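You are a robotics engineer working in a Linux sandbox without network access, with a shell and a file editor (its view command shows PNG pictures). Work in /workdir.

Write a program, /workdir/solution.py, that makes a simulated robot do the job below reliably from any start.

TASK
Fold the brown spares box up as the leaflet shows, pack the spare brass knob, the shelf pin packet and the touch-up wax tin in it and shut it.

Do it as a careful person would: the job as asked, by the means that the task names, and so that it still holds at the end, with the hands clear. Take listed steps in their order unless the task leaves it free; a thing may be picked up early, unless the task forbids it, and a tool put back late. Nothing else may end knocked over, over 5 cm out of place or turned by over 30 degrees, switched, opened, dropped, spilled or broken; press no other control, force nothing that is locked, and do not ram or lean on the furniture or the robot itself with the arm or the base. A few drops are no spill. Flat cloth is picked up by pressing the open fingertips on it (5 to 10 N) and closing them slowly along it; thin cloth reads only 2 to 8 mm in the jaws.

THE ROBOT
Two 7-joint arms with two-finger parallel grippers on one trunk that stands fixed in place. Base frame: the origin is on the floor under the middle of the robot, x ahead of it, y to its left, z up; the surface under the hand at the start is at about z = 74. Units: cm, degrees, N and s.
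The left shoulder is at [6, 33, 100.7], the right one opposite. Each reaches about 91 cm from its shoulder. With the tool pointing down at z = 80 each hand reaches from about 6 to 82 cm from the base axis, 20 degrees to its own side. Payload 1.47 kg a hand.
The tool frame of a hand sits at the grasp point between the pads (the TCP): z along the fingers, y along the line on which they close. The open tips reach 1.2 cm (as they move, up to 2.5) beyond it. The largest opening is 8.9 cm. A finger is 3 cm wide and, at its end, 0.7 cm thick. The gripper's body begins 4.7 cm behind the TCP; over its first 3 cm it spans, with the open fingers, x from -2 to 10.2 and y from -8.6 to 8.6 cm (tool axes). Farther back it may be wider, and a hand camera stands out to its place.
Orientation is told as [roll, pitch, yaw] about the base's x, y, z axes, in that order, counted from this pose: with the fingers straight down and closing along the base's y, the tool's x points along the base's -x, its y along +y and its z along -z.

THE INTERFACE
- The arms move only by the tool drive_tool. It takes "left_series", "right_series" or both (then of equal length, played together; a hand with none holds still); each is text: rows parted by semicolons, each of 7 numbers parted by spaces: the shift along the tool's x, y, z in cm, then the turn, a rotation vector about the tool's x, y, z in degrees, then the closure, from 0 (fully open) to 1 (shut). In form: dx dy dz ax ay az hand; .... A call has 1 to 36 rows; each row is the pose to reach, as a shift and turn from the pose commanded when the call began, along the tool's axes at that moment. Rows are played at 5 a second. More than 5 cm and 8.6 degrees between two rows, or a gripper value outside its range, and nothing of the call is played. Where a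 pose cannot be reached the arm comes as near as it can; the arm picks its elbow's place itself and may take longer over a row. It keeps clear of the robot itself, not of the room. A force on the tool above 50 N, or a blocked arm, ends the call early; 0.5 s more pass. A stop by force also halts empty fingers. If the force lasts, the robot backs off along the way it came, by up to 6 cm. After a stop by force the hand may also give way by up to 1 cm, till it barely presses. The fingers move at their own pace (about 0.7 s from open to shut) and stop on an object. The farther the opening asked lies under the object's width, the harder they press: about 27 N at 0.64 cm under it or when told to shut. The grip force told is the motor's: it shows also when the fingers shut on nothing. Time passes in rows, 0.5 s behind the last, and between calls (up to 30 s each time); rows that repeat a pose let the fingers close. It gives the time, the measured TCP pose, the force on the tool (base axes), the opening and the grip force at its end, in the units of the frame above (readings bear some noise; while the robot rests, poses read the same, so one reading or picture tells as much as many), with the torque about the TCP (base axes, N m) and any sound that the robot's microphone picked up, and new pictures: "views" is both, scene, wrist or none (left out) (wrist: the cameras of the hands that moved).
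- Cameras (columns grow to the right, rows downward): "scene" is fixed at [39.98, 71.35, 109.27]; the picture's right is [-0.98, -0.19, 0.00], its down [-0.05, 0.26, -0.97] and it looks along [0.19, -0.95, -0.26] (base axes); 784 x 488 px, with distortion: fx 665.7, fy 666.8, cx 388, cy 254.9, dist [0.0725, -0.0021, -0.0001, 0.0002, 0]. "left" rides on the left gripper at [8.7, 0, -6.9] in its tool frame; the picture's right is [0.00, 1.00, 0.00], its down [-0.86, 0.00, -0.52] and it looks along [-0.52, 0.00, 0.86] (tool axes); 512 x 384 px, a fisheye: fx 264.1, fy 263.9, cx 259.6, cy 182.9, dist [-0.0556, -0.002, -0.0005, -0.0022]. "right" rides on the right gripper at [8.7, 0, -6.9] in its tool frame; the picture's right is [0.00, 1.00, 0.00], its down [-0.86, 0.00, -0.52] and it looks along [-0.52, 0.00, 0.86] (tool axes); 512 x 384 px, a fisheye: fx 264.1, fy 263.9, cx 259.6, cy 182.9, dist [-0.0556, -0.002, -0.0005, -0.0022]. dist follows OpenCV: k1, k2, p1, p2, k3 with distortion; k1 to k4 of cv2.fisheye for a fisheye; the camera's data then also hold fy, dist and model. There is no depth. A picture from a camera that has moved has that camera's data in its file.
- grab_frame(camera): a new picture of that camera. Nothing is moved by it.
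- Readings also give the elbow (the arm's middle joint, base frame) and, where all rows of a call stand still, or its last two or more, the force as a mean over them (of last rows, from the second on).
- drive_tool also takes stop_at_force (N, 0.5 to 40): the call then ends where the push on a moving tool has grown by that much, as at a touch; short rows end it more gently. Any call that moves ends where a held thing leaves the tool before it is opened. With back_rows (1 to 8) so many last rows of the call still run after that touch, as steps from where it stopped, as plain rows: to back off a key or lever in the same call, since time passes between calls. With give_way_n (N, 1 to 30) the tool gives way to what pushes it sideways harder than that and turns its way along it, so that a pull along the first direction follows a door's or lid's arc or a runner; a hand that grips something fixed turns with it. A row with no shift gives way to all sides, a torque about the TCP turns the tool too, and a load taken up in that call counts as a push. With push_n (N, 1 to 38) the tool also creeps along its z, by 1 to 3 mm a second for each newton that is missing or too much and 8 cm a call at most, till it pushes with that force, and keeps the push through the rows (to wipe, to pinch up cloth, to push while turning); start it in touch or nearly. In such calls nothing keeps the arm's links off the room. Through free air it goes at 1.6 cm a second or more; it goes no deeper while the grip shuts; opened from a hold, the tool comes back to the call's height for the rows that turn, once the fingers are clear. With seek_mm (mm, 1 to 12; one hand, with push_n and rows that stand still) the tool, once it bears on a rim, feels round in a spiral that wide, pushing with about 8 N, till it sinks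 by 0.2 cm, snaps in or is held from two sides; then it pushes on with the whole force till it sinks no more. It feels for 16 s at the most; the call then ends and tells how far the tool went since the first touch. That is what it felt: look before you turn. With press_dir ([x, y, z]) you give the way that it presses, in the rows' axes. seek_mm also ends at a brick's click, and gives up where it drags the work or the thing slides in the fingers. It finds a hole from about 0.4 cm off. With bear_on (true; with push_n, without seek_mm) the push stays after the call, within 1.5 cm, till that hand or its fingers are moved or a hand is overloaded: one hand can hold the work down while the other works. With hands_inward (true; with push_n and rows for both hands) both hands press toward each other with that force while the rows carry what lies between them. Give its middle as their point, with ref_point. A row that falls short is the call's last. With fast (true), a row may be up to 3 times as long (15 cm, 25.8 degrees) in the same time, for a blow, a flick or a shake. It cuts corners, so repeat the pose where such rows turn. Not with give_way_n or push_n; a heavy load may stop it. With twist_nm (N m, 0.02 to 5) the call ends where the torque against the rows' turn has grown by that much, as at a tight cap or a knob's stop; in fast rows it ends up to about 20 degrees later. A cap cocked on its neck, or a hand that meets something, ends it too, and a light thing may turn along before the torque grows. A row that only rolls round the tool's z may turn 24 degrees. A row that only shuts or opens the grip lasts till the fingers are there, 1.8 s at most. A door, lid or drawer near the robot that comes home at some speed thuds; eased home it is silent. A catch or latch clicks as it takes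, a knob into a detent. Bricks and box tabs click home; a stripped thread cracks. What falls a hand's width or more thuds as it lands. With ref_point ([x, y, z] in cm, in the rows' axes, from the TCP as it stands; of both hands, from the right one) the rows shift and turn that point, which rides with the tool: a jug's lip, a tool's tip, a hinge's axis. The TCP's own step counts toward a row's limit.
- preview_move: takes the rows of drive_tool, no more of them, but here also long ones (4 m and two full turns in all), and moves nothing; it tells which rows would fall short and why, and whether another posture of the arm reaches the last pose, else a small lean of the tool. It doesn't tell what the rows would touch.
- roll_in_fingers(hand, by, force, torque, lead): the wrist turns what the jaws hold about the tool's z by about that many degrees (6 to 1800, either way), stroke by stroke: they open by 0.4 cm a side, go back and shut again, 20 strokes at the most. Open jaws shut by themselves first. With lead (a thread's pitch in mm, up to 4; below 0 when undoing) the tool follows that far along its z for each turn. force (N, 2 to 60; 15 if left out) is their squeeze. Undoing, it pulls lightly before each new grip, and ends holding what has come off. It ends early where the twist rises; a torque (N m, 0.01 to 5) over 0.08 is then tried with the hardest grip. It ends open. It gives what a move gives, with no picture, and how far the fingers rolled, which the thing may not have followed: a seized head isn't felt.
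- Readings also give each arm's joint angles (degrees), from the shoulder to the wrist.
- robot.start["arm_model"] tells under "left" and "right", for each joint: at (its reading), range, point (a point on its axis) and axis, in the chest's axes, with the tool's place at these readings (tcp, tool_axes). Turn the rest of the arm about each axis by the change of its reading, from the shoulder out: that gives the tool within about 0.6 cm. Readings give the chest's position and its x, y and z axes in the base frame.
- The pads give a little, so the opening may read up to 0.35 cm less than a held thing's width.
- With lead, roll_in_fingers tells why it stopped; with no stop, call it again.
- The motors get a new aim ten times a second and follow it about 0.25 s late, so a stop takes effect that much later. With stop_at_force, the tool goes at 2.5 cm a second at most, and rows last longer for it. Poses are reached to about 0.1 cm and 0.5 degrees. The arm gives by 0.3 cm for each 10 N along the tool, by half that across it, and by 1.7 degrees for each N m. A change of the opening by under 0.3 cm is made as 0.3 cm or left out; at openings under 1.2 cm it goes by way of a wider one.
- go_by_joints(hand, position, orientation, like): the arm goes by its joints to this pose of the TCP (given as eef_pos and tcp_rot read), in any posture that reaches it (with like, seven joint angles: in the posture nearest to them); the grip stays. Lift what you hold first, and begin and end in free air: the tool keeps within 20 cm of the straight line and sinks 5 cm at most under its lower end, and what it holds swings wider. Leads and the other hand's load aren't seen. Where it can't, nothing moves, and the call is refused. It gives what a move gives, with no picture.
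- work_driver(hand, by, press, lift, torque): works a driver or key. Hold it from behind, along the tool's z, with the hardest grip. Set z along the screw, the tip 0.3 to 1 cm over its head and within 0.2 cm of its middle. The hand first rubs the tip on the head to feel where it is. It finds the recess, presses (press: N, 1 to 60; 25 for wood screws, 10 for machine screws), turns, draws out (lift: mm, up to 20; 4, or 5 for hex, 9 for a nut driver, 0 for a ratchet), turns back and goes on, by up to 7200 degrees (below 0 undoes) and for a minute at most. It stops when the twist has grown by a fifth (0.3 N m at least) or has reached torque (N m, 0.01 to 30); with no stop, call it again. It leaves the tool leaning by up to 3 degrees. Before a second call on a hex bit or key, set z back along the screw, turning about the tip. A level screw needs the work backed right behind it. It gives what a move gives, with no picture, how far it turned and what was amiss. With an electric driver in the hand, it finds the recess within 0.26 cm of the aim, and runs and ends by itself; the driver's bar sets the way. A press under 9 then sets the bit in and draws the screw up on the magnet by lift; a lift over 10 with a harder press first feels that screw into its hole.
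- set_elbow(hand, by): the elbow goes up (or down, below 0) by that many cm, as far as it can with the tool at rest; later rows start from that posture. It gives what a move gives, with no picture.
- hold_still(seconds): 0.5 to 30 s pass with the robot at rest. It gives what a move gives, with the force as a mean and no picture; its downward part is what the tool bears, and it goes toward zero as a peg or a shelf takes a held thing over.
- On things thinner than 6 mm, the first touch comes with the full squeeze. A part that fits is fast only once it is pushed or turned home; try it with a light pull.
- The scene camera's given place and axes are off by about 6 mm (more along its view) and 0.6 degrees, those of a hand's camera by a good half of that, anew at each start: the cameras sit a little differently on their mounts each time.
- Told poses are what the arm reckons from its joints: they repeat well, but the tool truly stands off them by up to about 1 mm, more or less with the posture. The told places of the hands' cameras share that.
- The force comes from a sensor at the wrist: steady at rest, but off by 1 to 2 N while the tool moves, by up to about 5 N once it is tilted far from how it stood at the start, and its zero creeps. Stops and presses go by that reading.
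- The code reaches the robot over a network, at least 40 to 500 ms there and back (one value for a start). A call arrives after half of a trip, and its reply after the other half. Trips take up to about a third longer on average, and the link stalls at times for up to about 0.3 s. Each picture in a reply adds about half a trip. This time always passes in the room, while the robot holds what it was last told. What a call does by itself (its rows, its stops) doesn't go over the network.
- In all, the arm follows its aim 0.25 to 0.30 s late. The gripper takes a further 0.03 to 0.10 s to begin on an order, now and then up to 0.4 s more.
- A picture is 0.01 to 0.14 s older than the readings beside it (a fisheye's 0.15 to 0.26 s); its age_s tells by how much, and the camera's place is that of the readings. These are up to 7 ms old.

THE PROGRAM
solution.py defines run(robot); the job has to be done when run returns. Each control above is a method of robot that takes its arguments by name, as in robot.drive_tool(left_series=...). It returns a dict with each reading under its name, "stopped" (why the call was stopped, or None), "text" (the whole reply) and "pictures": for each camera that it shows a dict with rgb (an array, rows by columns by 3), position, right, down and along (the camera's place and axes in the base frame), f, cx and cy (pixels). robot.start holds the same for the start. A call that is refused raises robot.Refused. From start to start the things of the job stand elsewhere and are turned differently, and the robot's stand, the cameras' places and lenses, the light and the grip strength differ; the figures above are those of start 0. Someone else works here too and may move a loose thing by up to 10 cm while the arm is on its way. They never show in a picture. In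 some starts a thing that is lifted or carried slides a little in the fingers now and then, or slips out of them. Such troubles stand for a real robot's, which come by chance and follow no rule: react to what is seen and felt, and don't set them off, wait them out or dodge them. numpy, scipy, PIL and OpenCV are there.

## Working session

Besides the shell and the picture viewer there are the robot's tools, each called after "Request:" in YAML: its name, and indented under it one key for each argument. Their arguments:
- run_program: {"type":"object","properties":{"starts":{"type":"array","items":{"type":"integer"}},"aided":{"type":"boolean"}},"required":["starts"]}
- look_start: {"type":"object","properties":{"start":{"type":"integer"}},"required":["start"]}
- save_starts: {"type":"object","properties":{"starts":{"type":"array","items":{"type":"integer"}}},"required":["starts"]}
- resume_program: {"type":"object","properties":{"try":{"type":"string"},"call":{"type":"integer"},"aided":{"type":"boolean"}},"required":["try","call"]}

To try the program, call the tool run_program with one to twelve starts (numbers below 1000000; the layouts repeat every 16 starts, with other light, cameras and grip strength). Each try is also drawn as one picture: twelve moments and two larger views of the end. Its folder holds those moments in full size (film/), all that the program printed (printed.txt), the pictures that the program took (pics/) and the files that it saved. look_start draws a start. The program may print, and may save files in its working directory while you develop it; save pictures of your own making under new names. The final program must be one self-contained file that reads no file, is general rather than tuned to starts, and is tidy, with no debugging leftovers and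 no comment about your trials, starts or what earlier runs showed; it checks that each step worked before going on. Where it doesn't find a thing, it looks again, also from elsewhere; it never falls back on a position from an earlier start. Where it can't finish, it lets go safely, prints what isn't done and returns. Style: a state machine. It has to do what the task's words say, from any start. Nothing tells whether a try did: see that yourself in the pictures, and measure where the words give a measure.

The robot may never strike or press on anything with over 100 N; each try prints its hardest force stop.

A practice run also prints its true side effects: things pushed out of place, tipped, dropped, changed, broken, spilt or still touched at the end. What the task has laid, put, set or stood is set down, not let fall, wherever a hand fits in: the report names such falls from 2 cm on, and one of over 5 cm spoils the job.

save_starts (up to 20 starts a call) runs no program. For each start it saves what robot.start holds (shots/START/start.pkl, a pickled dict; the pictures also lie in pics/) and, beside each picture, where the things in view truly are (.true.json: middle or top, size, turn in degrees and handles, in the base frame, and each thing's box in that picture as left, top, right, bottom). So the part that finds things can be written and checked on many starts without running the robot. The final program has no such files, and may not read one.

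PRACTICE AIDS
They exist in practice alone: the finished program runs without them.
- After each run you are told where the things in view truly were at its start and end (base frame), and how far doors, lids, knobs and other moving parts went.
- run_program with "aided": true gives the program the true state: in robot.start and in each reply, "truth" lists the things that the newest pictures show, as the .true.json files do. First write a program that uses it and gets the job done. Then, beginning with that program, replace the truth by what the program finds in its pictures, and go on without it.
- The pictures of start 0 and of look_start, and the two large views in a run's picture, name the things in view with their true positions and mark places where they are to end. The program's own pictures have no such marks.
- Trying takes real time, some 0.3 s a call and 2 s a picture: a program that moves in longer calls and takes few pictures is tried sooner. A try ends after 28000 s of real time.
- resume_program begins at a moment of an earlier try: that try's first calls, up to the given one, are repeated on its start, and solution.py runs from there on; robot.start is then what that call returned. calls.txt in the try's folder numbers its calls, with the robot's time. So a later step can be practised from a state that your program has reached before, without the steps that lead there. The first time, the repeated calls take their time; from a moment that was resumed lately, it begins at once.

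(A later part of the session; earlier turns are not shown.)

```bash
cd /workdir && sed -n 420,945p src/5_job.py
```

```text
        for first, last in zip(stations, stations[1:]):
            self.log('edge', self.force(hand), self.tip(hand, dx=FINGER_HALF))
            offset = (self.arms.aim[hand].p - at(*first).p) * [1, 1, 0]
            if np.linalg.norm(offset) > 1.5:
                raise Setback('the fingers lost the edge')
            way = [at(*station) for station in np.linspace(first, last, 7)[1:]]
            self.push(hand, -sy * Y, force, [pose._replace(p=pose.p + offset) for pose in way])
        self.log('edge', self.force(hand), self.tip(hand, dx=FINGER_HALF), truth=1)

    def raise_front(self):
        def under(a):
            r = np.interp(a, [12, 15, 25, 45, 70, 90], [9.3, 8.9, 8.3, 8.2, 8.4, 8.6])
            return self.edge_pose(FRONT, FRONT_HINGE - r * cos(a) - 0.15 * sin(a), 0.15 + r * sin(a),
                                  np.interp(a, [12, 15], [40, 48]))

        def over(beta):
            return self.edge_pose(FRONT, *front_point(94, beta, 3.7), 42)

        def look():
            self.move('left', self.box.pose([0, -15, 14], attitude(90, 15), OPEN))
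            self.see()

        self.hold('right', 2.5, attitude(180, -22))
        look()
        top = self.fold['wall top']
        height = front_point(self.fold['front wall'], top + self.fold['inner wall'], INNER_HINGE - FRONT_EDGE, top)[1]
        self.will_bend({'front wall': 52, 'wall top': 16}, {'front wall': 0, 'wall top': 0})
        self.lift_edge('left', FRONT, FRONT_HINGE, FRONT_EDGE, height, 5)
        angles = [*np.linspace(14, 17, 3), *np.linspace(22, 88, 10)]
        self.work('left', [under(a) for a in angles], step=0.7, turn_step=4)
        self.work('left', [over(beta) for beta in (10, 22, 34, 45)], step=0.6)
        self.arms.wait(5)
        self.move('left', [over(15), under(80), under(65), self.edge_pose(FRONT, -16, 8, 35)], step=1.5)
        look()
        self.expect('front wall', 35)
        self.park('left', attitude(180, 32), 0)
        return 'roll_front'

    def hold_back_ears(self):
        """The right fingers stand on the two back ears, which keeps both side walls upright."""
        if self.grip == ('right', 6.9):
            return
        R = attitude(90, -18)
        self.let_go()
        self.park('right', R, OPEN)
        self.move('right', self.box.pose([0, 6.9, 11], R, OPEN))
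        self.see()
        self.move('right', self.box.pose([0, 6.9, 6.2], R, OPEN))
        self.push('right', -Z, 6, rows=8)
        if self.tip('right')[2] < 3.3:
            raise Setback('the fingers missed the back ears')
        self.work('right', self.box.pose([0, 6.9, self.tip('right')[2] - 0.55], R, 7.9), step=0.2)
        self.push('right', -Z, 18, rows=10, bear_on=True)
        self.log('ears', self.force('right'), self.tip('right'))
        self.grip = ('right', 6.9)
        self.know(dict.fromkeys(SIDES, 91))

    def astride(self, z, gap):
        return self.box.pose([0, (2 * FRONT_HINGE + TOP_HINGE - INNER_HINGE) / 2, z], attitude(180), gap)

    def straddle_wall(self):
        self.move('left', [self.astride(12, 6), self.astride(7, 6)])
        self.work('left', self.astride(1.9, 6), step=1.2)

    def will_roll(self):
        """Till its tabs have clicked home, the rolled wall may spring open at any time."""
        sprung = ((53, 50, 62, 91, 91), (53, 50, 62, 81, 81), (52, 20, 5, 81, 81))
        self.know({'wall top': 75, 'inner wall': 104})
        self.will_bend({'front wall': 90}, *(dict(zip(ROLL + SIDES, angles)) for angles in sprung))

    def check_roll(self):
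        self.see()
        self.expect('front wall', 80)
        self.will_roll()

    def roll_front(self):
        """One finger rolls the inner wall over the ears, then the jaws pinch it to the front wall."""
        inner = finger_toward(attitude(180), Y)

        def by_back(y, z, lean, gap):
            return self.box.pose([0, y, z], attitude(180, lean), gap, inner, dy=0.3 * inner)

        def by_pad(beta, along, lean):
            y, z = front_point(90, beta, along, 68)
            y, z = (y - 0.2, z - 0.15) if beta < 145 else (y, z - 0.3)
            gap = (y - FRONT_HINGE + 0.18) * cos(lean) + max(0, -sin(lean)) * (WALL_TOP - z)
            return self.box.pose([0, y, z], attitude(180, lean), 6 if beta < 110 else gap, inner)

        def by_outer(y, z):
            return self.box.pose([0, y, z], attitude(180, 40), 5.6, -inner)

        self.hold_back_ears()
        self.move('left', by_back(-17.5, 9, 32, 0))
        self.see(*ROLL)
        upright, bent = self.fold['front wall'] > 80, self.fold['wall top'] + self.fold['inner wall'] - 6
        self.will_roll()
        if upright and bent > 140:
            self.straddle_wall()
            return 'seat_tabs'
        if bent > 60:
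            self.move('left', [by_outer(-14, 7), by_outer(-14, 3)])
            self.work('left', by_outer(-7.5, 3), step=0.6)
        else:
            self.move('left', by_back(-16.5, 5, 32, 0))
            raising = [(wall, 0, 2.9, 0) for wall in (35, 45, 55, 65)] + [(82, 15, 3.5, 6.5), (88, 30, 3.8, 6.5)]
            self.work('left', [by_back(*front_point(wall, max(bent, beta), along), 32, gap)
                               for wall, beta, along, gap in raising], step=0.8)
            rolling = ((90, 55, 28), (90, 78, 22), (88, 100, 15))
            self.work('left', [by_back(*front_point(wall, max(bent, beta), 4), lean, 6.5)
                               for wall, beta, lean in rolling] + [by_pad(105, 3.9, 12)], step=0.35, turn_step=3)
        self.log('roll', self.force('left'), self.force('right'), self.tip('right'), truth=1)
        if self.force('right')[2] < 4:
            raise Setback('the box slid from under the right fingers')
        self.work('left', [by_pad(beta, 3.85, lean) for beta, lean in ((120, 6), (135, 0), (148, -6), (158, -12))],
                  step=0.3, turn_step=3)
        for station in ((167, 3.75, -12), (174, 3.6, -12), (180, 3.5, -12), (186, 3.4, -8)):
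            self.work('left', [by_pad(*station)] * 2, step=0.3, turn_step=3)
        self.log('rolled', self.force('left'), self.tip('left', inner), self.arms.measured('left').gap, self.arms.reply['left_gripper_force'], truth=1)
        return 'seat_tabs'

    def seat_tabs(self):
        """Pinches the double wall flat and strokes down it, which starts the tabs into their slots."""
        self.push('right', -Z, 8, bear_on=True)
        self.log('eased', self.force('right'), self.tip('right'))
        self.stroke_wall(*self.pinch_wall())
        return 'lock_front'

    def pinch_wall(self):
        for z, gap in ((1.9, 0.55), (1.3, 0)):
            self.work('left', [self.astride(z, 1.4)] + [self.astride(z, gap)] * 4, turn_step=3)
            self.log('pinch', self.force('left'), self.tip('left'), self.arms.measured('left').gap, self.arms.reply['left_gripper_force'], truth=1)
            if 0.82 < self.arms.measured('left').gap < 1.04:
                return z, gap
        raise Setback('the inner wall did not come flat to the front wall')

    def stroke_wall(self, z, gap):
        self.work('left', self.astride(z - 0.8, gap), step=0.2)
        self.log('stroke', self.force('left'), self.tip('left'), self.arms.clicks, truth=1)
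        self.work('left', [self.astride(z - 0.6, 3)] * 2)
        self.arms.rise('left', WALL_TOP + 1.5)

    def lock_front(self):
        """Presses on the wall top till the inner wall's two tabs have clicked home."""
        if self.arms.clicks < 2:
            self.check_roll()
        self.move('left', [self.box.pose([0, -6.75, WALL_TOP + z], attitude(180)) for z in (1.5, 1.5, 1.5, 0.5)])
        for force in (8, 16, 26):
            self.push('left', -Z, force, rows=8)
            self.log('lock', force, self.force('left'), self.tip('left'), self.arms.clicks)
            if self.arms.clicks >= 2 and force > 10:
                break
        self.arms.rise('left', 12)
        if self.arms.clicks < 2:
            if self.grip:
                return 'free_wall_top'
            raise Setback('the tabs did not click home')
        self.know(dict.fromkeys(ROLL + SIDES + EARS, 90))
        self.let_go()
        self.park('right', attitude(-90, -20), OPEN)
        self.move('left', self.box.pose([0, -3, 13], attitude(90, 26), 7))
        self.see()
        return 'raise_back'

    def free_wall_top(self):
        """A wall top that rests on the side walls keeps the tabs from their slots. While the left
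        fingers keep the double wall pinched, the right ones ease the sides apart by the back ears."""
        def at(z, gap):
            return self.box.pose([0, 6.9, z], attitude(90, -18), gap)

        self.check_roll()
        self.straddle_wall()
        pinch = self.pinch_wall()
        self.grip = None
        self.move('right', [at(6.5, 7.9)] + [at(6.5, 2)] * 3, step=0.8)
        self.work('right', at(2.8, 2), step=0.8)
        for gap in (3.8, 4.4, 4.8, 5.2, 2):
            self.work('right', [at(2.8, gap)] * 3)
            self.log('spread', gap, self.arms.measured('right').gap, self.force('right'), truth=1)
        self.move('right', at(11, 2), step=1.5)
        self.stroke_wall(*pinch)
        return 'lock_front'

    # ---- leaflet steps 6 and 7: the back wall, the lid's wings and its flap

    def hold_tray(self):
        self.hold('left', -1, attitude(90, 26), 7)

    def look_at_lid(self, *panels):
        self.move('right', self.box.pose([0, 20, 24], attitude(-90, -15), OPEN))
        self.see(*panels)

    def raise_back(self):
        def under(a):
            r = np.interp(a, [6, 8, 13, 30, 60], [21.2, 20.5, 19.5, 17.5, 16])
            return self.edge_pose(BACK, BACK_HINGE + r * cos(a) + 0.15 * sin(a), 0.15 + r * sin(a),
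                                  np.interp(a, [6, 8], [40, 48]))

        self.hold_tray()
        if self.fold['back wall'] < 20:
            self.move('right', self.box.pose([0, 22, 14], attitude(-90), OPEN))
            self.see()
        hinge, along, _ = lid_axes(self.fold['back wall'], self.fold['lid'])
        self.will_bend({'back wall': 44})
        self.lift_edge('right', BACK, BACK_HINGE, FLAP_EDGE, (hinge + (FLAP_EDGE - LID_HINGE) * along)[2], 4)
        angles = [*np.linspace(6.3, 8, 6), *np.linspace(11, 98, 22)]
        self.work('right', [under(a) for a in angles], step=1.2, turn_step=4)
        self.arms.wait(5)
        self.work('right', [under(a) for a in np.linspace(98, 50, 8)], step=2)
        self.move('right', [self.edge_pose(BACK, 25, 13, 48), self.edge_pose(BACK, 27, 24, 40)])
        self.look_at_lid('lid')
        self.expect('back wall', 30)
        return 'crease_wings'

    def crease_wings(self):
        self.hold_tray()
        for sx in (FAR, NEAR):
            name = wing_name(sx)
            if self.fold[name] < 36:
                self.will_bend({name: 53})
                self.twist_wing(sx)
                self.look_at_lid()
                self.expect(name, 36)
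        return 'crease_flap'

    def twist_wing(self, sx):
        """Takes a wing by its faces and turns it about its crease."""
        hinge, along, inward = lid_axes(self.fold['back wall'] + self.fold['lid'] + 9, 3)

        def at(a, gap, back=0.0, slant=17):
            out = cos(a) * sx * X + sin(a) * inward
            R = tool_axes(sx * (sin(slant) * along - cos(slant) * out), -(cos(slant) * along + sin(slant) * out))
            return self.box.pose(hinge + sx * WING_HINGE * X + (9.4 + back) * along + 2.4 * out, R)._replace(gap=gap)

        self.move('right', [at(0, OPEN, 9, 0), at(0, OPEN, 3)])
        self.move('right', at(0, OPEN))
        self.work('right', [at(0, gap) for gap in (7, 5, 3, 1.5, 0, 0)] + [at(a, 0) for a in np.linspace(5, 105, 21)])
        self.move('right', [at(a, 0) for a in np.linspace(98, 55, 7)]
                  + [at(55, 3), at(55, 3), at(55, 3, 4), at(40, 3, 10, 0)])

    def crease_flap(self):
        """Takes the lid's flap by its faces and turns it about its crease."""
        rest = self.fold['back wall'] + self.fold['lid'] + 2

        def at(wall, a, gap, back=0.0):
            hinge, along, inward = lid_axes(wall, 3)
            out = cos(a) * along + sin(a) * inward
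            R = tool_axes(sin(15) * out - cos(15) * X, -cos(15) * out - sin(15) * X)
            return self.box.pose(hinge + LID_LENGTH * along + (1.2 + back) * out, R)._replace(gap=gap)

        self.hold_tray()
        self.will_bend({'lid flap': 48})
        self.move('right', at(rest + 7, 0, OPEN, 5))
        self.move('right', at(rest, 0, OPEN))
        self.work('right', [at(rest, 0, gap) for gap in (7, 5, 3, 1.5, 0, 0)]
                  + [at(rest - 0.1 * a, a, 0) for a in np.linspace(5, 98, 21)])
        self.move('right', [at(rest, a, 0) for a in np.linspace(92, 55, 7)]
                  + [at(rest, 55, 3), at(rest, 55, 3), at(rest, 55, 3, 7)])
        self.look_at_lid()
        self.expect('lid flap', 30)
        self.park('right', attitude(-90, -25), OPEN)
        self.let_go()
        self.folded = True
        return 'pack'

    # ---- packing

    def pack(self):
        """Packs the next spare; one that leaves the fingers no room has to wait for its neighbour."""
        waiting = [name for name in SPARES if name not in self.packed]
        if not waiting:
            self.arms.rise('left', 11)
            self.park('left', attitude(45, 28), 0)
            return 'close_wings'
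        name = next((name for name in waiting if name not in self.eyes.spares
                     or self.plan_grasp(name, self.eyes.spares[name]).room > 0), waiting[0])
        self.look_for(name)
        if not self.is_packed(name):
            grasp = self.pick(name)
            try:
                self.see()
                self.set_down(name, grasp, in_box=not grasp.nod)
            except Setback:
                if self.holding():
                    self.set_down(name, grasp, in_box=False)
                raise
            self.look_for(name)
        if self.is_packed(name):
            self.packed.append(name)
        elif len(self.grasps[name]) > 4:
            raise Setback(f'the {name} is not in the box')
        return 'pack'

    def is_packed(self, name):
        """In its spot, which is clear of the flap and the wings; after many tries, anywhere in the box."""
        place = self.box.from_base(self.eyes.spares[name].origin)[:2]
        inside = np.all(np.abs(place) < [SIDE_HINGE, EAR_HINGE]) and len(self.grasps[name]) > 3
        return inside or np.linalg.norm(place - SPARES[name].spot) < 1.3

    def plan_grasp(self, name, place):
        """How the hand is best turned to take a spare: with room for the fingers, and straight
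        down where the arm reaches that far."""
        spare = SPARES[name]
        around = [footprint(frame, *SPARES[other][:2]) for other, frame in self.eyes.spares.items() if other != name]
        around += [footprint(self.eyes.dish, *DISH, hollow=True)] if self.eyes.dish else []
        around = np.vstack(around + [footprint(self.box, 2 * SIDE_HINGE + 0.5, 2 * BACK_HINGE + 0.5, hollow=True)])
        away = np.degrees(np.arctan2(*(place.origin - SHOULDER['left'])[1::-1]))
        if spare.width < spare.length:
            ways = [(place.yaw + 90 * k, spare[1 - k % 2]) for k in range(4)]
        else:
            ways = [(heading, spare.width) for heading in range(0, 360, 10)]
        choices = []
        for (heading, width), nod in product(ways, (0, 12, 24, 36, 45)):
            R, half = turn(Z, heading) @ attitude(0, 0, -nod), width / 2 + 2
            room = clearance(around, Frame(place.x, place.y, heading), (-FINGER_HALF, FINGER_HALF), (-half, half))
            twist = abs(wrap(heading - away + 40))
            cost = (max(0, wrist_reach('left', place.origin - R[:, 2], R) - self.REACH) + nod / 60 + (nod > 0) / 2
                    + twist / 400 + 5 * (twist > 115) + (width - spare.width) / 5 - min(room, 0.8)
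                    + sum(abs(wrap(heading - tried.heading, 180)) < 25 for tried in self.grasps[name]) / 3)
            choices.append((cost, Grasp(R, heading, nod, width, room)))
        return min(choices, key=lambda choice: choice[0])[1]

    def over(self, place, grasp, z, gap):
        return Frame(place.x, place.y, 0).pose(z * Z, grasp.R, gap)

    def in_view(self, name):
        return name in self.eyes.find_spares(self.eyes.view('left'), [name] if self.grasps[name] else [])

    def look_for(self, name):
        """Looks where a spare was last seen, and then around the table."""
        places = [self.eyes.spares.get(name), self.eyes.dish]
        places += [Frame(*self.box.to_base([x, y, 0])[:2], 0)
                   for x, y in ((0, -16), (0, -2), (12, -24), (-12, -28), (0, -40))]
        for k, place in enumerate(filter(None, places)):
            if k or np.linalg.norm(self.arms.tip('left') - place.origin - 11 * Z) > 3:
                if self.arms.tip('left')[2] < TABLE_Z + 10:
                    self.arms.rise('left', 11)
                self.move('left', self.over(place, self.plan_grasp(name, place), 18 if k else 12, OPEN))
            if self.in_view(name):
                self.log('found', name, self.eyes.spares[name])
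                return
        raise Setback(f'the {name} was not found')

    def holding(self):
        return self.arms.aim['left'].gap < 0.6 < self.arms.measured('left').gap - 0.3

    def pick(self, name):
        """Brings the fingers over a spare till it shows where they are, and takes it up."""
        arms = self.arms
        for _ in range(4):
            place = self.eyes.spares[name]
            grasp = self.plan_grasp(name, place)
            slant = FINGER_HALF * sin(grasp.nod)
            self.move('left', self.over(place, grasp, 6.3 + slant, OPEN))
            if not self.in_view(name):
                self.look_for(name)
            elif np.linalg.norm(self.eyes.spares[name].origin - place.origin) < 0.8:
                break
        place, low, opening = self.eyes.spares[name], DISH_FLOOR + 0.15 + slant, grasp.width + 1.7
        self.log('pick', name, place, grasp[1:])
        self.grasps[name].append(grasp)
        self.move('left', self.over(place, grasp, 5.6 + slant, opening))
        if arms.drive({'left': self.over(place, grasp, low, opening)}, step=0.5, stop_at_force=4):
            low = arms.tip('left')[2] - TABLE_Z + 0.15
            if low - slant > SPARES[name].height - 0.2:
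                raise Setback(f'the fingers met something beside the {name}')
        closing = [self.over(place, grasp, low, gap) for gap in grasp.width + np.array([1.2, 0.6, 0])]
        self.work('left', closing + [closing[-1]._replace(gap=0.4)] * 3)
        self.log('grip', low, arms.measured('left').gap, arms.reply['left_gripper_force'], self.force('left'))
        lift = 0.3 + max([2.0] + [SPARES[other].height for other in SPARES if other not in self.packed + [name]])
        self.work('left', arms.shifted('left', lift * Z), step=0.8, carrying=True)
        if not self.holding():
            raise Setback(f'the {name} is not in the fingers')
        return grasp

    def set_down(self, name, grasp, in_box):
        """Carries a spare low over the table and sets it into its spot in the box; or else in front
        of the box, where it can be taken again from straight above."""
        spare, arms, held = SPARES[name], self.arms, self.arms.aim['left']
        R = self.box.axes.T @ held.R if grasp.nod else attitude(spare.hand_yaw)
        low, clear = 0.15 + FINGER_HALF * sin(grasp.nod), WALL_TOP + 1
        (_, y, z), porch = self.tip('left'), (spare.spot[0], -13.5)
        spot = spare.spot if in_box else porch

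        def at(place, z):
            return self.box.pose([*place, z], R, grasp.width)._replace(gap=held.gap)

        height = z if y < -11 else max(z, clear + low)
        way = [arms.shifted('left', (height - z) * Z)]
        way += [at(porch, height)] if y < -11 or not in_box else []
        way += [at(porch, clear + low)] if y < -11 and in_box else []
        way += [at(spot, clear + low)] if in_box else []
        try:
            self.work('left', way, step=2.5, carrying=True)
            arms.drive({'left': at(spot, low + CARD * in_box - 0.2)}, step=0.45, stop_at_force=3.5, carrying=True)
        finally:
            self.eyes.spares[name] = Frame(*arms.tip('left')[:2], 0)
        self.log('set', self.tip('left'), self.force('left'), arms.measured('left').gap)
        if not self.holding():
            raise Setback(f'the {name} slipped out of the fingers')
        if in_box and self.tip('left')[2] > 2.2:
            arms.rise('left', clear + low + 1)
            raise Setback(f'the {name} met something on its way into the box')
        gap = arms.measured('left').gap
        self.work('left', [arms.shifted('left', 0 * Z, gap + more) for more in (0, 0.6, 1.2, 1.5)])
        self.work('left', arms.shifted('left', 5 * Z), step=1.7)
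        self.move('left', arms.shifted('left', (11 - self.tip('left')[2]) * Z, OPEN))

    # ---- leaflet step 8: shutting the lid

    def lid_hand(self, back, lid, along, slope, gap=OPEN, off=0.0):
        """The right hand with one fingertip on the lid's back and the other beside the far wing."""
        hinge, u, inward = lid_axes(back, lid)
        roll = np.degrees(np.arcsin(2.5 / (gap + 0.2)))
        R = tool_axes(np.array([0, cos(slope), -sin(slope)]),
                      cos(roll) * np.array([0, -sin(slope), -cos(slope)]) + sin(roll) * X)
        finger = finger_toward(R, X)
        return self.box.pose(hinge + along * u - (CARD / 2 + off) * inward - 2.2 * X, R, gap, finger,
                             -FINGER_HALF, 0.2 * finger)

    def close_wings(self):
        """Brings the lid over the tray, and lowers it with both wings pressed inside the side walls."""
        def stop_hand(x, y, z):
            R = attitude(0, 28)
            return self.box.pose([x, y, z], R, dy=SHUT_HALF * finger_toward(R, Y))

        def wing_hand(slope, x):
            hinge, along, inward = lid_axes(90, 90 - slope)
            return self.box.pose(hinge + 8.5 * along + 2 * inward + x * X, attitude(0, 25, 12), dx=-FINGER_HALF)

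        def both(slopes, xs, gaps):
            stations = np.column_stack(np.broadcast_arrays(slopes, xs, gaps))
            self.arms.work({'left': [wing_hand(a, x) for a, x, _ in stations],
                            'right': [self.lid_hand(90, 90 - a, 10, a, gap) for a, _, gap in stations]})
            self.log('lid', stations[-1], self.force('left'), self.force('right'), truth=1)

        if self.fold['lid'] > 52:
            return 'tuck_flap'
        self.move('left', stop_hand(-2, -11, 12))
        self.see('back wall')
        back, lid = self.fold['back wall'], self.fold['lid']
        self.will_bend({'back wall': 90, 'lid': 62}, {'back wall': 50, 'lid': 22})
        self.move('left', stop_hand(-2, -8.5, 4.5))
        self.work('left', stop_hand(-2, -7.4, 4.5), step=0.4)
        self.move('right', [self.lid_hand(back + 11, lid, 24, 35, off=3), self.lid_hand(back - 2, lid, 18, 50, off=3),
                            self.lid_hand(back - 2, lid, 11.8, 50, off=2)])
        raising = np.linspace((back, lid, 11.8), (90, max(11, lid), 10.9), 8)
        self.work('right', [self.lid_hand(*station, 50) for station in raising], step=1.2)
        self.work('right', [self.lid_hand(90, a, along, min(50, 90 - a))
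                            for a, along in np.linspace((max(11, lid), 10.9), (44, 10), 8)], step=0.8)
        self.work('left', stop_hand(-2, -9.5, 4.5), step=0.5)
        self.move('left', [stop_hand(10, -12, 8), wing_hand(46, 12)])
        both(46, np.linspace(11, 7.9, 7), np.linspace(OPEN, 5.9, 7))
        for x, gap in ((7.5, 5.3), (7.3, 4.9)):
            both([46] * 3, x, gap)
            both(np.linspace(44, 35, 6), x, gap)
            if self.force('right')[2] < 7:
                break
        else:
            raise Setback('a wing stands on its side wall')
        both(np.linspace(33, 25, 5), np.linspace(x, 7.6, 5), np.linspace(gap, 5.6, 5))
        both(25, np.linspace(8, 11, 6), np.linspace(6.1, OPEN, 6))
        self.arms.travel({'left': self.arms.shifted('left', self.box.axes @ [0, -5, 8]),
                          'right': self.arms.shifted('right', self.box.axes @ [0, 4, 6])})
        self.know(dict.fromkeys(WINGS, 88))
        self.will_bend({'lid': 62}, {'back wall': 50, 'lid': 22, **dict.fromkeys(WINGS, 53)})
        from_the_side = self.eyes.view('left')
        self.move('left', self.box.pose([0, -15, 15], attitude(90, 30), OPEN))
        self.see(also=[from_the_side])
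        self.expect('lid', 52)
        return 'tuck_flap'

    def tuck_flap(self):
        """Bends the flap in and lowers the lid, while the right fingers back the box."""
        def backing(y, z):
            return self.box.pose([0, y, z], attitude(90, -28), 7, dx=-FINGER_HALF)

        def straddle(slope, flap, off=0.0, lift=0.0):
            hinge, along, inward = lid_axes(90, 90 - slope)
            down, inside = cos(flap) * along + sin(flap) * inward, cos(flap) * inward - sin(flap) * along
            on_lid = hinge + 10.3 * along - (CARD / 2 + lift) * inward
            on_flap = hinge + LID_LENGTH * along + 2.4 * down - CARD / 2 * inside
            span = on_lid - on_flap
            R = tool_axes(-X, np.cross(unit(span), X))
            finger = finger_toward(R, -span)
            gap = np.linalg.norm(span) - 0.2
            return self.box.pose(on_flap + (0.15 - off) * R[:, 2], R, gap, finger, dy=0.1 * finger)

        def bend_in(first, last):
            bending = np.linspace((slope, first, 0, 1.5), (max(13, slope - 4), last, 0, 0), 12)
            self.work('left', [straddle(*station) for station in bending], step=0.6)
            self.log('folded', self.force('left'), self.force('right'), truth=1)
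            self.work('left', [straddle(a, last) for a in np.linspace(bending[-1, 0], 13, 10)], step=0.6)
            self.log('in', self.force('left'), self.force('right'), truth=1)
            return self.force('left')[2] < 8

        slope = 90 - self.fold['lid']
        self.know({'lid flap': 88})
        self.will_bend({'lid': 90}, {'lid flap': 15}, {'lid': 90 - slope, 'lid flap': 48})
        self.move('right', backing(11, 12))
        self.move('right', backing(9.5, 4.2))
        self.work('right', backing(BACK_HINGE + 0.05, 4.2), step=0.4)
        if slope > 9:
            self.move('left', straddle(slope, 45, 4, 1.5))
            self.move('left', straddle(slope, 45, 0.5, 1.5))
            if not (bend_in(45, 118) or bend_in(118, 135)):
                raise Setback('the flap stands on the front wall')
            self.work('left', [straddle(13, 85), straddle(13, 85, 4)], step=1)
        self.move('left', self.box.pose([0, -5.8, 10.5], attitude(90)))
        self.work('left', self.box.pose([0, -5.8, WALL_TOP + 0.3], attitude(90)), step=0.6)
        self.push('left', -Z, 12, rows=8)
        self.log('pressed', self.force('left'), self.force('right'), self.tip('left'), truth=1)
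        self.work('right', backing(9.5, 4.2), step=0.5)
        self.arms.rise('left', 12)
        self.move('right', backing(13, 14))
        self.move('left', self.box.pose([0, -12, 14], attitude(90, 30), OPEN))
        self.see()
        self.expect('lid', 85)
        self.expect('lid flap', 60)
        self.park('left')
        self.park('right')
        return None


def run(robot):
    Job(robot).run()
```

```bash
cd /workdir && for s in 64 80 57 73; do echo "#### $s"; grep -E '^(ears|roll|rolled|eased|pinch|stroke|lock|FAILED|FAULT|>>|== (roll|seat|lock|free|raise_back))|STOP|stopped' runs/051_start$s/log.txt | cut -c1-200 | head -60; done
```

```text
#### 64
FAULTS 0 (None, None, None)
== roll_front call 158 t 307.50 01:24:56
ears (-1.69 0.45 5.30) (-0.12 6.96 2.42) 
roll (0.00 0.10 4.70) (-0.70 -0.08 6.40) (-0.18 7.10 1.01) | FW=90 WT=71 IW=32 NS=92 NFE=90 NBE=96 FS=92 FFE=90 FBE=98 off=(0.1 0.3 -0.2)
rolled (-0.54 2.22 3.10) (-0.02 -6.30 1.71) 1.32 4.00 | FW=90 WT=77 IW=103 NS=92 NFE=90 NBE=95 FS=92 FFE=90 FBE=96 off=(0.1 0.2 -0.2)
== seat_tabs call 182 t 349.10 01:27:45
eased (-0.59 0.22 7.10) (-0.18 7.09 0.90) 
pinch (-1.13 -1.27 -0.10) (-0.10 -6.84 1.88) 0.96 8.50 | FW=90 WT=78 IW=102 NS=92 NFE=90 NBE=95 FS=92 FFE=90 FBE=95 off=(0.1 0.1 -0.2)
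stroke (4.63 -6.23 12.40) (-0.10 -6.83 1.85) 0 | FW=90 WT=79 IW=102 NS=92 NFE=90 NBE=95 FS=92 FFE=90 FBE=96 off=(0.1 0.1 -0.2)
== lock_front call 189 t 358.20 01:28:34
lock 8 (2.05 -1.96 8.20) (-0.11 -6.60 5.27) 2 
lock 16 (6.07 -4.87 15.30) (-0.11 -6.58 5.23) 2 
   >> 196 drive_tool ['stopped in row 3 (right hand): the held thing left the tool; the commanded pose is now the measured one']
    stopped = self.drive(ways, **options)
#### 80
FAULTS 0 (None, None, None)
== roll_front call 159 t 291.60 01:25:37
ears (0.30 -0.00 6.00) (-0.17 6.95 2.49) 
roll (1.70 1.20 12.20) (0.10 -0.20 2.80) (-0.07 6.90 0.69) | FW=91 WT=58 IW=37 NS=84 NFE=97 NBE=131 FS=84 FFE=97 FBE=137 off=(0.2 2.3 -0.1)
FAILED roll_front the box slid from under the right fingers | FW=91 WT=58 IW=37 NS=84 NFE=97 NBE=131 FS=84 FFE=97 FBE=137 off=(0.2 2.3 -0.1)
== roll_front call 187 t 341.00 01:28:54
ears (-0.40 0.30 6.20) (-0.14 6.93 2.53) 
roll (0.19 0.50 3.10) (-0.30 0.40 6.20) (-0.25 7.04 1.09) | FW=89 WT=72 IW=33 NS=92 NFE=90 NBE=98 FS=92 FFE=90 FBE=96 off=(-0.1 0.2 0.6)
rolled (-0.93 2.29 2.80) (-0.08 -6.50 1.67) 1.33 2.90 | FW=90 WT=79 IW=102 NS=89 NFE=90 NBE=108 FS=92 FFE=90 FBE=94 off=(-0.2 -0.1 0.8)
== seat_tabs call 209 t 383.20 01:31:28
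eased (1.60 -0.38 7.30) (-0.05 7.01 0.77) 
pinch (0.23 -2.60 0.50) (-0.08 -6.91 1.94) 0.94 16.10 | FW=90 WT=80 IW=101 NS=89 NFE=90 NBE=108 FS=92 FFE=90 FBE=94 off=(-0.3 -0.0 0.6)
stroke (4.27 -6.15 13.00) (-0.15 -6.87 1.89) 0 | FW=90 WT=80 IW=101 NS=89 NFE=90 NBE=108 FS=92 FFE=90 FBE=94 off=(-0.4 -0.0 0.6)
== lock_front call 216 t 391.80 01:32:14
lock 8 (3.61 -1.58 7.70) (-0.02 -6.68 5.16) 2 
lock 16 (5.72 -3.67 15.00) (-0.04 -6.66 5.13) 2 
== raise_back call 230 t 415.50 01:33:51
   >> 280 drive_tool ['stopped in row 3 (left hand): the held thing left the tool; the commanded pose is now the measured one']
    stopped = self.drive(ways, **options)
#### 57
FAULTS 9 (None, None, None)
== roll_front call 156 t 325.70 01:26:09
ears (0.11 0.40 6.10) (-0.15 6.99 2.57) 
roll (1.09 -0.32 4.70) (-0.40 -0.09 5.80) (-0.08 7.09 1.11) | FW=90 WT=70 IW=30 NS=92 NFE=90 NBE=97 FS=92 FFE=90 FBE=99 off=(-0.0 0.3 -0.5)
rolled (2.53 1.25 4.50) (0.08 -6.43 1.70) 1.36 3.90 | FW=90 WT=79 IW=101 NS=92 NFE=90 NBE=95 FS=89 FFE=90 FBE=111 off=(0.2 0.1 -0.7)
== seat_tabs call 180 t 371.00 01:29:17
eased (-0.99 0.42 6.50) (-0.14 7.03 0.80) 
pinch (0.70 -0.11 0.40) (-0.01 -6.87 1.96) 0.96 14.00 | FW=90 WT=80 IW=100 NS=92 NFE=90 NBE=95 FS=89 FFE=90 FBE=111 off=(0.2 0.1 -0.7)
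stroke (7.10 -4.65 13.80) (-0.01 -6.84 1.94) 2 | FW=90 WT=80 IW=100 NS=92 NFE=90 NBE=95 FS=89 FFE=90 FBE=111 off=(0.2 0.1 -0.7)
== lock_front call 187 t 381.40 01:30:10
lock 8 (4.05 -2.59 8.30) (-0.00 -6.67 5.11) 2 
lock 16 (7.00 -4.65 17.60) (-0.01 -6.58 5.03) 2 
== raise_back call 199 t 404.80 01:31:35
   >> 248 drive_tool ['stopped in row 3 (left hand): the held thing left the tool; the commanded pose is now the measured one']
    stopped = self.drive(ways, **options)
#### 73
FAULTS 9 (None, None, None)
== roll_front call 156 t 296.90 01:24:00
ears (0.21 0.30 4.50) (0.01 6.91 1.87) 
roll (-0.18 0.90 4.30) (-0.91 -0.58 7.30) (-0.20 6.84 0.56) | FW=90 WT=70 IW=28 NS=92 NFE=90 NBE=94 FS=92 FFE=90 FBE=94 off=(-0.0 -0.1 0.2)
rolled (-0.36 2.01 3.10) (-0.02 -6.45 1.77) 1.28 27.00 | FW=90 WT=80 IW=100 NS=89 NFE=90 NBE=102 FS=91 FFE=90 FBE=101 off=(-0.1 -0.1 -0.3)
== seat_tabs call 180 t 337.60 01:26:53
   >> 181 drive_tool ['stopped in row 1 (left hand): the held thing left the tool; the commanded pose is now the measured one']
    stopped = self.drive(ways, **options)
```

```bash
cd /workdir && for s in 50 51 52 53 54 59 60 62; do echo "#### $s"; grep -E '^(ears|roll|rolled|eased|pinch|stroke|lock|FAILED|FAULT|== (roll|free|raise_back))|>>' runs/051_start$s/log.txt | cut -c1-170 | head -40; done
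```

```text
#### 50
FAULTS 2 (None, ('touch-up wax tin', -7.6), None)
== roll_front call 159 t 326.90 01:26:43
ears (-1.59 0.24 4.70) (-0.16 6.96 2.24) 
roll (0.27 -0.33 4.30) (-0.61 -0.05 6.50) (-0.29 7.10 0.85) | FW=90 WT=70 IW=32 NS=92 NFE=90 NBE=98 FS=92 FFE=90 FBE=97 off=(-0.1 0.2 -0.5)
   >> 178 drive_tool ['stopped in row 11 (left hand): the held thing left the tool; the commanded pose is now the measured one']
#### 51
FAULTS 3 (('raise_front', 1), None, None)
FAULT: muted
FAILED raise_front the front wall stands at -0 degrees | NS=81 NFE=85 NBE=90 FS=81 FFE=85 FBE=89 off=(0.1 0.0 0.1)
== roll_front call 177 t 332.40 01:25:50
ears (0.30 0.08 4.60) (-0.05 6.96 2.14) 
roll (1.07 -0.56 4.20) (-0.02 -0.40 6.80) (-0.16 7.07 0.92) | FW=90 WT=70 IW=33 NS=92 NFE=90 NBE=97 FS=92 FFE=90 FBE=97 off=(-0.1 0.1 -0.2)
   >> 200 drive_tool ['stopped in row 3 (left hand): the held thing left the tool; the commanded pose is now the measured one']
#### 52
FAULTS 4 (None, None, ('midroll',))
== roll_front call 158 t 336.20 01:27:36
ears (-1.09 0.23 5.40) (-0.18 6.94 2.23) 
roll (0.79 -0.22 3.80) (-0.51 -0.29 6.70) (-0.23 7.26 0.83) | FW=90 WT=70 IW=34 NS=92 NFE=90 NBE=95 FS=92 FFE=90 FBE=96 off=(-0.0 0.4 -0.2)
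FAULT: let go
FAILED roll_front injected | FW=90 WT=71 IW=34 NS=92 NFE=90 NBE=95 FS=92 FFE=90 FBE=96 off=(-0.0 0.4 -0.2)
== roll_front call 186 t 394.50 01:31:09
ears (-0.30 -0.19 3.70) (0.04 6.90 2.18) 
roll (0.59 -0.51 1.70) (-0.30 0.10 6.50) (-0.03 7.01 0.89) | FW=81 WT=82 IW=28 NS=92 NFE=89 NBE=95 FS=92 FFE=89 FBE=95 off=(0.1 0.1 0.2)
rolled (-0.55 3.31 0.00) (-0.04 -6.42 1.66) 1.33 4.40 | FW=90 WT=75 IW=106 NS=92 NFE=90 NBE=94 FS=92 FFE=90 FBE=94 off=(0.1 -0.0 0.2)
eased (0.59 -0.41 7.00) (-0.03 7.02 0.81) 
pinch (0.38 -1.01 1.20) (-0.03 -6.88 1.94) 0.96 13.60 | FW=90 WT=76 IW=104 NS=92 NFE=90 NBE=94 FS=92 FFE=90 FBE=93 off=(0.1 -0.0 0.0)
stroke (6.69 -7.21 15.70) (-0.04 -6.87 1.94) 0 | FW=90 WT=77 IW=103 NS=92 NFE=90 NBE=94 FS=92 FFE=90 FBE=94 off=(0.1 -0.0 0.0)
   >> 214 drive_tool ['heard: click, click']
lock 8 (2.59 -0.64 7.40) (-0.05 -6.57 5.20) 2 
lock 16 (5.84 -4.09 16.00) (-0.04 -6.55 5.13) 2 
   >> 220 drive_tool ['stopped in row 3 (right hand): the held thing left the tool; the commanded pose is now the measured one']
#### 53
FAULTS 5 (None, None, ('rolled',))
== roll_front call 158 t 343.10 01:27:18
ears (-0.26 0.62 6.20) (-0.11 6.90 2.53) 
roll (-0.19 0.21 4.40) (-0.11 1.21 2.80) (-0.13 6.94 0.65) | FW=91 WT=85 IW=13 NS=89 NFE=97 NBE=120 FS=89 FFE=96 FBE=119 off=(-0.1 0.9 0.4)
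FAILED roll_front the box slid from under the right fingers | FW=91 WT=85 IW=13 NS=89 NFE=97 NBE=120 FS=89 FFE=96 FBE=119 off=(-0.1 0.9 0.4)
== roll_front call 186 t 404.80 01:31:21
ears (-5.12 -0.13 12.90) (-0.73 6.89 3.37) 
   >> 196 drive_tool ['stopped in row 2 (right hand): the held thing left the tool; the commanded pose is now the measured one']
#### 54
FAULTS 6 (None, None, ('noholder',))
== roll_front call 158 t 336.30 01:27:22
ears (1.00 0.05 5.40) (0.06 6.89 2.16) 
FAULT: weak holder
roll (0.39 -0.22 0.60) (0.20 0.09 -0.10) (0.10 7.17 1.32) | FW=57 WT=16 IW=2 NS=79 NFE=87 NBE=89 FS=79 FFE=86 FBE=89 off=(-0.0 9.3 -0.4)
FAILED roll_front the box slid from under the right fingers | FW=57 WT=16 IW=2 NS=79 NFE=87 NBE=89 FS=79 FFE=86 FBE=89 off=(-0.0 9.4 -0.4)
== roll_front call 187 t 396.70 01:30:56
ears (1.30 -0.15 5.50) (0.00 6.92 2.35) 
roll (-0.34 -1.09 -0.10) (1.68 -0.47 5.20) (0.10 6.94 0.70) | FW=63 WT=16 NS=82 NFE=87 NBE=127 FS=92 FFE=89 FBE=108 off=(-0.5 1.3 2.2)
rolled (1.57 -3.27 14.80) (-0.24 -6.28 2.53) 1.56 9.20 | FW=71 WT=19 IW=-2 NS=79 NFE=87 NBE=131 FS=81 FFE=86 FBE=113 off=(-0.7 1.5 1.2)
eased (1.88 -0.48 8.00) (0.11 7.00 0.61) 
pinch (0.20 -2.51 11.90) (-0.24 -6.64 2.73) 1.09 12.30 | FW=76 WT=11 IW=-8 NS=79 NFE=87 NBE=131 FS=81 FFE=86 FBE=113 off=(-0.7 1.5 0.9)
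pinch (1.64 -1.47 19.60) (-0.26 -6.26 2.78) 0.88 26.20 | FW=81 WT=7 IW=-11 NS=79 NFE=87 NBE=131 FS=81 FFE=88 FBE=113 off=(-0.7 1.5 0.9)
stroke (5.45 -3.82 31.70) (-0.28 -6.09 2.84) 0 | FW=84 WT=5 IW=-13 NS=79 NFE=88 NBE=131 FS=81 FFE=88 FBE=113 off=(-0.7 1.5 0.9)
FAILED lock_front the front wall stands at 59 degrees | FW=62 WT=20 IW=2 NS=78 NFE=87 NBE=132 FS=80 FFE=86 FBE=113 off=(-0.1 -0.1 0.3)
== roll_front call 229 t 490.80 01:37:22
ears (1.30 0.21 4.80) (-0.05 6.91 2.44) 
roll (-0.09 -1.00 4.50) (0.40 -0.40 5.50) (0.32 7.14 1.09) | FW=90 WT=72 IW=30 NS=92 NFE=90 NBE=95 FS=92 FFE=90 FBE=96 off=(-0.1 0.2 0.3)
rolled (-1.43 2.58 2.20) (-0.05 -6.29 1.78) 1.28 4.30 | FW=90 WT=74 IW=106 NS=92 NFE=90 NBE=94 FS=92 FFE=90 FBE=95 off=(-0.1 0.1 0.3)
eased (0.80 -0.29 6.70) (0.33 7.21 0.95) 
pinch (0.51 -0.89 0.90) (-0.10 -6.79 1.93) 0.95 8.60 | FW=90 WT=76 IW=104 NS=92 NFE=90 NBE=93 FS=89 FFE=90 FBE=101 off=(0.0 0.0 0.7)
stroke (5.36 -4.64 12.00) (-0.12 -6.74 1.90) 0 | FW=90 WT=79 IW=101 NS=92 NFE=90 NBE=102 FS=89 FFE=90 FBE=101 off=(0.0 0.1 0.1)
   >> 262 drive_tool ['heard: click, click']
lock 8 (2.91 -0.97 7.00) (-0.06 -6.62 5.11) 2 
lock 16 (6.95 -4.22 15.50) (-0.07 -6.60 5.08) 2 
   >> 265 drive_tool ['stopped in row 3 (right hand): the held thing left the tool; the commanded pose is now the measured one']
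#### 59
FAULTS 11 (None, None, None)
== roll_front call 156 t 293.00 01:24:51
ears (-0.70 -0.19 5.90) (-0.07 7.04 2.42) 
roll (0.10 -0.20 5.70) (1.30 -0.13 5.00) (-0.12 6.97 0.75) | FW=90 WT=70 IW=27 NS=86 NFE=97 NBE=113 FS=92 FFE=90 FBE=98 off=(-0.3 0.3 0.0)
   >> 179 drive_tool ['stopped in row 3 (left hand): the held thing left the tool; the commanded pose is now the measured one']
#### 60
FAULTS 12 (None, None, None)
== roll_front call 156 t 322.20 01:25:36
ears (-0.40 -0.00 6.40) (-0.12 6.98 2.57) 
roll (-0.70 0.10 4.40) (-0.60 -0.30 5.90) (-0.11 7.10 1.05) | FW=90 WT=70 IW=31 NS=92 NFE=90 NBE=98 FS=92 FFE=90 FBE=97 off=(0.0 0.3 -0.2)
   >> 179 drive_tool ['stopped in row 3 (left hand): the held thing left the tool; the commanded pose is now the measured one']
#### 62
FAULTS 14 (None, None, None)
== roll_front call 160 t 313.70 01:26:00
ears (-1.41 -0.23 4.80) (-0.19 6.93 2.45) 
roll (-0.92 -0.35 5.40) (1.00 0.05 4.60) (-0.20 7.04 0.77) | FW=90 WT=70 IW=32 NS=87 NFE=96 NBE=113 FS=92 FFE=90 FBE=99 off=(-0.2 0.5 0.8)
rolled (-0.87 2.35 2.40) (-0.01 -6.33 1.70) 1.33 3.60 | FW=90 WT=70 IW=110 NS=88 NFE=90 NBE=111 FS=92 FFE=90 FBE=97 off=(-0.2 0.1 0.4)
eased (1.94 -1.21 7.80) (-0.18 6.93 0.78) 
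pinch (-0.82 -0.26 -0.10) (-0.01 -6.83 1.87) 0.97 17.90 | FW=90 WT=71 IW=109 NS=88 NFE=90 NBE=110 FS=92 FFE=90 FBE=97 off=(-0.2 0.0 0.4)
stroke (5.29 -5.80 14.50) (-0.03 -6.81 1.86) 0 | FW=90 WT=71 IW=109 NS=88 NFE=90 NBE=110 FS=92 FFE=90 FBE=97 off=(-0.3 0.0 0.4)
lock 8 (1.85 -2.42 7.60) (0.11 -6.70 5.23) 0 
lock 16 (5.59 -5.16 16.00) (0.09 -6.68 5.21) 0 
lock 26 (5.76 -5.67 25.10) (-0.22 -6.50 5.22) 0 
   >> 198 drive_tool ['heard: click, click']
   >> 199 drive_tool ['stopped in row 3 (right hand): the held thing left the tool; the commanded pose is now the measured one']
```

```bash
cd /workdir && ls runs | tr '\n' ' ' | cut -c1-3000; echo; for d in runs/049_*; do echo "#### $d"; grep -E '^(ears|roll|rolled|FAILED|== free)' $d/log.txt | cut -c1-170 | head -8; done; diff dev/src_050/5_job.py src/5_job.py | head -150
```

```text
002_start0 003_start3 004_start8 005_start8 006_start8 007_start8 008_start8 009_start8 010_start8 011_start8 012_start8 013_start8 014_start8 015_start8 016_start8 017_start8 018_start8 019_start8 020_start8 021_start8 022_start8 023_start8 024_start8 025_start8 026_start8 027_start8 028_start8 029_start8 030_start8 031_start8 032_start8 033_start8 034_start8 035_start8 036_start8 037_start14 038_start14 038_start4 039_start0 039_start1 039_start13 039_start4 039_start5 039_start9 040_start0 040_start10 040_start4 041_start10 041_start4 042_start1 043_start1 043_start13 043_start14 043_start5 043_start6 043_start9 044_start16 044_start17 044_start18 044_start20 044_start22 044_start23 044_start25 044_start26 044_start27 044_start28 044_start29 044_start30 045_start16 045_start18 045_start29 045_start32 045_start33 045_start34 045_start35 045_start36 045_start37 045_start40 045_start45 045_start47 046_start32 047_start32 048_start32 049_start16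 049_start19 049_start34 049_start38 049_start39 049_start41 049_start42 049_start43 049_start44 049_start46 049_start48 049_start50 050_start16 050_start17 050_start20 050_start21 050_start22 050_start23 050_start24 050_start25 050_start26 050_start27 050_start34 050_start35 051_start50 051_start51 051_start52 051_start53 051_start54 051_start57 051_start59 051_start60 051_start62 051_start64 051_start73 051_start80 

#### runs/049_start16
FAILED start_sides the near side stands at -7 degrees |  off=(-0.1 0.0 -0.1)
FAILED start_sides the far side stands at -2 degrees | NS=-2 off=(-0.0 0.0 -0.4)
FAILED start_sides the far side stands at -3 degrees | NS=-2 off=(-0.0 0.1 -0.3)
FAILED start_sides the far side stands at -3 degrees | NS=-2 off=(-0.1 0.1 -0.4)
FAILED start_sides the far side stands at -3 degrees | NS=-2 off=(-0.0 -0.0 -0.2)
#### runs/049_start19
ears (-0.09 0.21 6.20) (-0.08 6.87 3.92) 
roll (0.05 -1.00 5.70) | FW=90 WT=72 IW=32 NS=91 NFE=90 NBE=106 FS=92 FFE=90 FBE=109 off=(0.3 0.9 -0.5)
rolled (0.28 1.49 2.40) (0.02 -6.54 1.59) 1.32 4.40 | FW=90 WT=78 IW=102 NS=91 NFE=90 NBE=96 FS=92 FFE=90 FBE=101 off=(0.4 -0.1 -0.5)
#### runs/049_start34
FAILED start_sides the far side stands at 1 degrees |  off=(-0.0 0.0 -0.4)
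ears (-0.17 0.41 6.60) (-0.15 7.00 3.99) 
roll (1.09 -0.19 4.90) | FW=90 WT=71 IW=31 NS=92 NFE=90 NBE=98 FS=92 FFE=90 FBE=98 off=(0.0 0.2 -0.4)
rolled (0.56 0.76 -0.10) (0.01 -6.59 1.45) 1.31 3.30 | FW=90 WT=75 IW=105 NS=92 NFE=90 NBE=95 FS=92 FFE=90 FBE=95 off=(0.1 -0.2 -0.1)
#### runs/049_start38
ears (-1.09 0.16 4.80) (-0.13 6.96 3.92) 
roll (0.30 0.08 4.80) | FW=90 WT=70 IW=30 NS=92 NFE=90 NBE=97 FS=92 FFE=90 FBE=96 off=(-0.2 0.1 0.2)
rolled (1.22 0.34 0.60) (0.12 -6.60 1.50) 1.32 3.80 | FW=90 WT=74 IW=106 NS=92 NFE=90 NBE=93 FS=92 FFE=90 FBE=94 off=(-0.3 -0.2 -0.3)
#### runs/049_start39
FAILED start_sides a move was stopped: stopped in row 2 (right hand): the force on the tool passed its limit at 50 N (the readings are from after the stop); the commanded
FAILED start_sides the near side stands at -8 degrees |  off=(-0.1 0.1 -0.0)
ears (-0.08 0.31 7.00) (-0.08 6.94 3.88) 
roll (1.17 -0.39 4.40) | FW=90 WT=70 IW=34 NS=92 NFE=90 NBE=96 FS=92 FFE=90 FBE=97 off=(-0.1 0.2 -0.1)
rolled (-0.36 -0.77 0.90) (0.01 -6.68 1.55) 1.31 4.40 | FW=90 WT=80 IW=100 NS=91 NFE=90 NBE=91 FS=92 FFE=90 FBE=92 off=(0.0 -0.4 -0.8)
#### runs/049_start41
ears (-0.10 0.20 7.20) (-0.14 6.91 3.98) 
roll (-0.10 -0.10 4.90) | FW=90 WT=70 IW=28 NS=92 NFE=90 NBE=99 FS=92 FFE=90 FBE=99 off=(0.0 0.1 0.5)
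rolled (-0.93 2.19 3.50) (-0.05 -6.24 1.88) 1.37 4.30 | FW=90 WT=70 IW=109 NS=92 NFE=90 NBE=98 FS=92 FFE=90 FBE=98 off=(0.0 0.0 0.3)
#### runs/049_start42
ears (-0.17 0.41 5.60) (-0.15 6.94 3.95) 
roll (-0.15 -0.69 4.20) | FW=90 WT=71 IW=31 NS=92 NFE=90 NBE=98 FS=92 FFE=90 FBE=99 off=(-0.0 0.2 -0.3)
rolled (-0.64 -0.55 0.00) (0.04 -6.38 1.45) 1.76 0.00 | FW=90 WT=77 IW=103 NS=92 NFE=90 NBE=95 FS=92 FFE=90 FBE=96 off=(-0.0 -0.2 -0.1) tilt 1
#### runs/049_start43
ears (-0.30 0.20 7.10) (-0.13 6.95 4.07) 
roll (0.10 -0.10 4.70) | FW=90 WT=70 IW=31 NS=92 NFE=90 NBE=97 FS=92 FFE=90 FBE=97 off=(-0.1 0.2 -0.1)
rolled (-0.07 1.90 4.50) (-0.07 -6.13 1.78) 1.89 13.90 | FW=90 WT=73 IW=98 NS=92 NFE=90 NBE=92 FS=92 FFE=90 FBE=92 off=(-0.1 -0.4 -0.1)
== free_wall_top call 197 t 396.70 22:56:19
#### runs/049_start44
FAILED start_sides a move was stopped: stopped in row 3 (right hand): the force on the tool passed its limit at 50 N (the readings are from after the stop); the commanded
ears (0.00 0.00 7.50) (-0.15 6.89 4.09) 
roll (-0.10 0.30 4.80) | FW=90 WT=70 IW=31 NS=92 NFE=90 NBE=94 FS=92 FFE=90 FBE=92 off=(-0.2 0.2 -0.0)
rolled (-1.20 2.80 3.00) (0.02 -6.36 1.71) 1.29 11.10 | FW=90 WT=74 IW=106 NS=92 NFE=90 NBE=93 FS=92 FFE=90 FBE=91 off=(-0.1 0.0 -0.0)
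#### runs/049_start46
ears (-0.40 0.05 4.00) (-0.08 6.93 3.92) 
roll (0.43 0.25 4.80) | FW=90 WT=71 IW=29 NS=92 NFE=90 NBE=99 FS=92 FFE=90 FBE=98 off=(-0.1 0.2 0.1)
rolled (1.11 1.79 0.30) (0.02 -6.57 1.57) 1.33 3.50 | FW=90 WT=77 IW=103 NS=92 NFE=90 NBE=95 FS=92 FFE=90 FBE=95 off=(-0.2 -0.2 -0.6)
#### runs/049_start48
ears (0.46 -0.73 6.50) (-0.05 6.88 4.07) 
roll (0.67 -0.54 4.60) | FW=90 WT=70 IW=29 NS=92 NFE=90 NBE=98 FS=92 FFE=90 FBE=97 off=(-0.0 0.1 0.2)
rolled (1.04 0.64 -0.50) (-0.01 -6.60 1.49) 1.27 3.30 | FW=90 WT=76 IW=104 NS=90 NFE=90 NBE=95 FS=92 FFE=90 FBE=95 off=(-0.0 -0.2 -0.1) tilt 1
#### runs/049_start50
ears (-0.66 0.55 6.40) (-0.07 6.94 3.86) 
roll (0.27 -0.32 5.10) | FW=90 WT=71 IW=34 NS=92 NFE=90 NBE=107 FS=92 FFE=90 FBE=107 off=(0.1 1.0 -0.4)
rolled (-0.08 2.62 4.20) (0.03 -6.36 1.74) 1.33 3.90 | FW=90 WT=80 IW=100 NS=91 NFE=90 NBE=98 FS=90 FFE=90 FBE=99 off=(0.1 0.0 -0.4)
446c446
<         self.will_bend({'front wall': 52, 'wall top': 16})
---
>         self.will_bend({'front wall': 52, 'wall top': 16}, {'front wall': 0, 'wall top': 0})
472c472
<         self.push('right', -Z, 10, rows=8, bear_on=True)
---
>         self.push('right', -Z, 18, rows=10, bear_on=True)
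483a484,494
>     def will_roll(self):
>         """Till its tabs have clicked home, the rolled wall may spring open at any time."""
>         sprung = ((53, 50, 62, 91, 91), (53, 50, 62, 81, 81), (52, 20, 5, 81, 81))
>         self.know({'wall top': 75, 'inner wall': 104})
>         self.will_bend({'front wall': 90}, *(dict(zip(ROLL + SIDES, angles)) for angles in sprung))
> 
>     def check_roll(self):
>         self.see()
>         self.expect('front wall', 80)
>         self.will_roll()
> 
502c513
<         self.see('front wall', 'wall top')
---
>         self.see(*ROLL)
504,505c515
<         sprung = [dict(zip(ROLL + SIDES, (*angles, 81, 81))) for angles in ((53, 43, 67), (52, 25, 10))]
<         self.will_bend(dict(zip(ROLL, (90, 75, 104))), *sprung)
---
>         self.will_roll()
520c530,532
<         self.log('roll', self.force('left'), truth=1)
---
>         self.log('roll', self.force('left'), self.force('right'), self.tip('right'), truth=1)
>         if self.force('right')[2] < 4:
>             raise Setback('the box slid from under the right fingers')
529a542,543
>         self.push('right', -Z, 8, bear_on=True)
>         self.log('eased', self.force('right'), self.tip('right'))
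537c551
<             if 0.6 < self.arms.measured('left').gap < 1.04:
---
>             if 0.82 < self.arms.measured('left').gap < 1.04:
548a563,564
>         if self.arms.clicks < 2:
>             self.check_roll()
572a589
>         self.check_roll()
726a744,746
>     def in_view(self, name):
>         return name in self.eyes.find_spares(self.eyes.view('left'), [name] if self.grasps[name] else [])
> 
737c757
<             if name in self.eyes.find_spares(self.eyes.view('left')):
---
>             if self.in_view(name):
753c773
<             if name not in self.eyes.find_spares(self.eyes.view('left')):
---
>             if not self.in_view(name):
```

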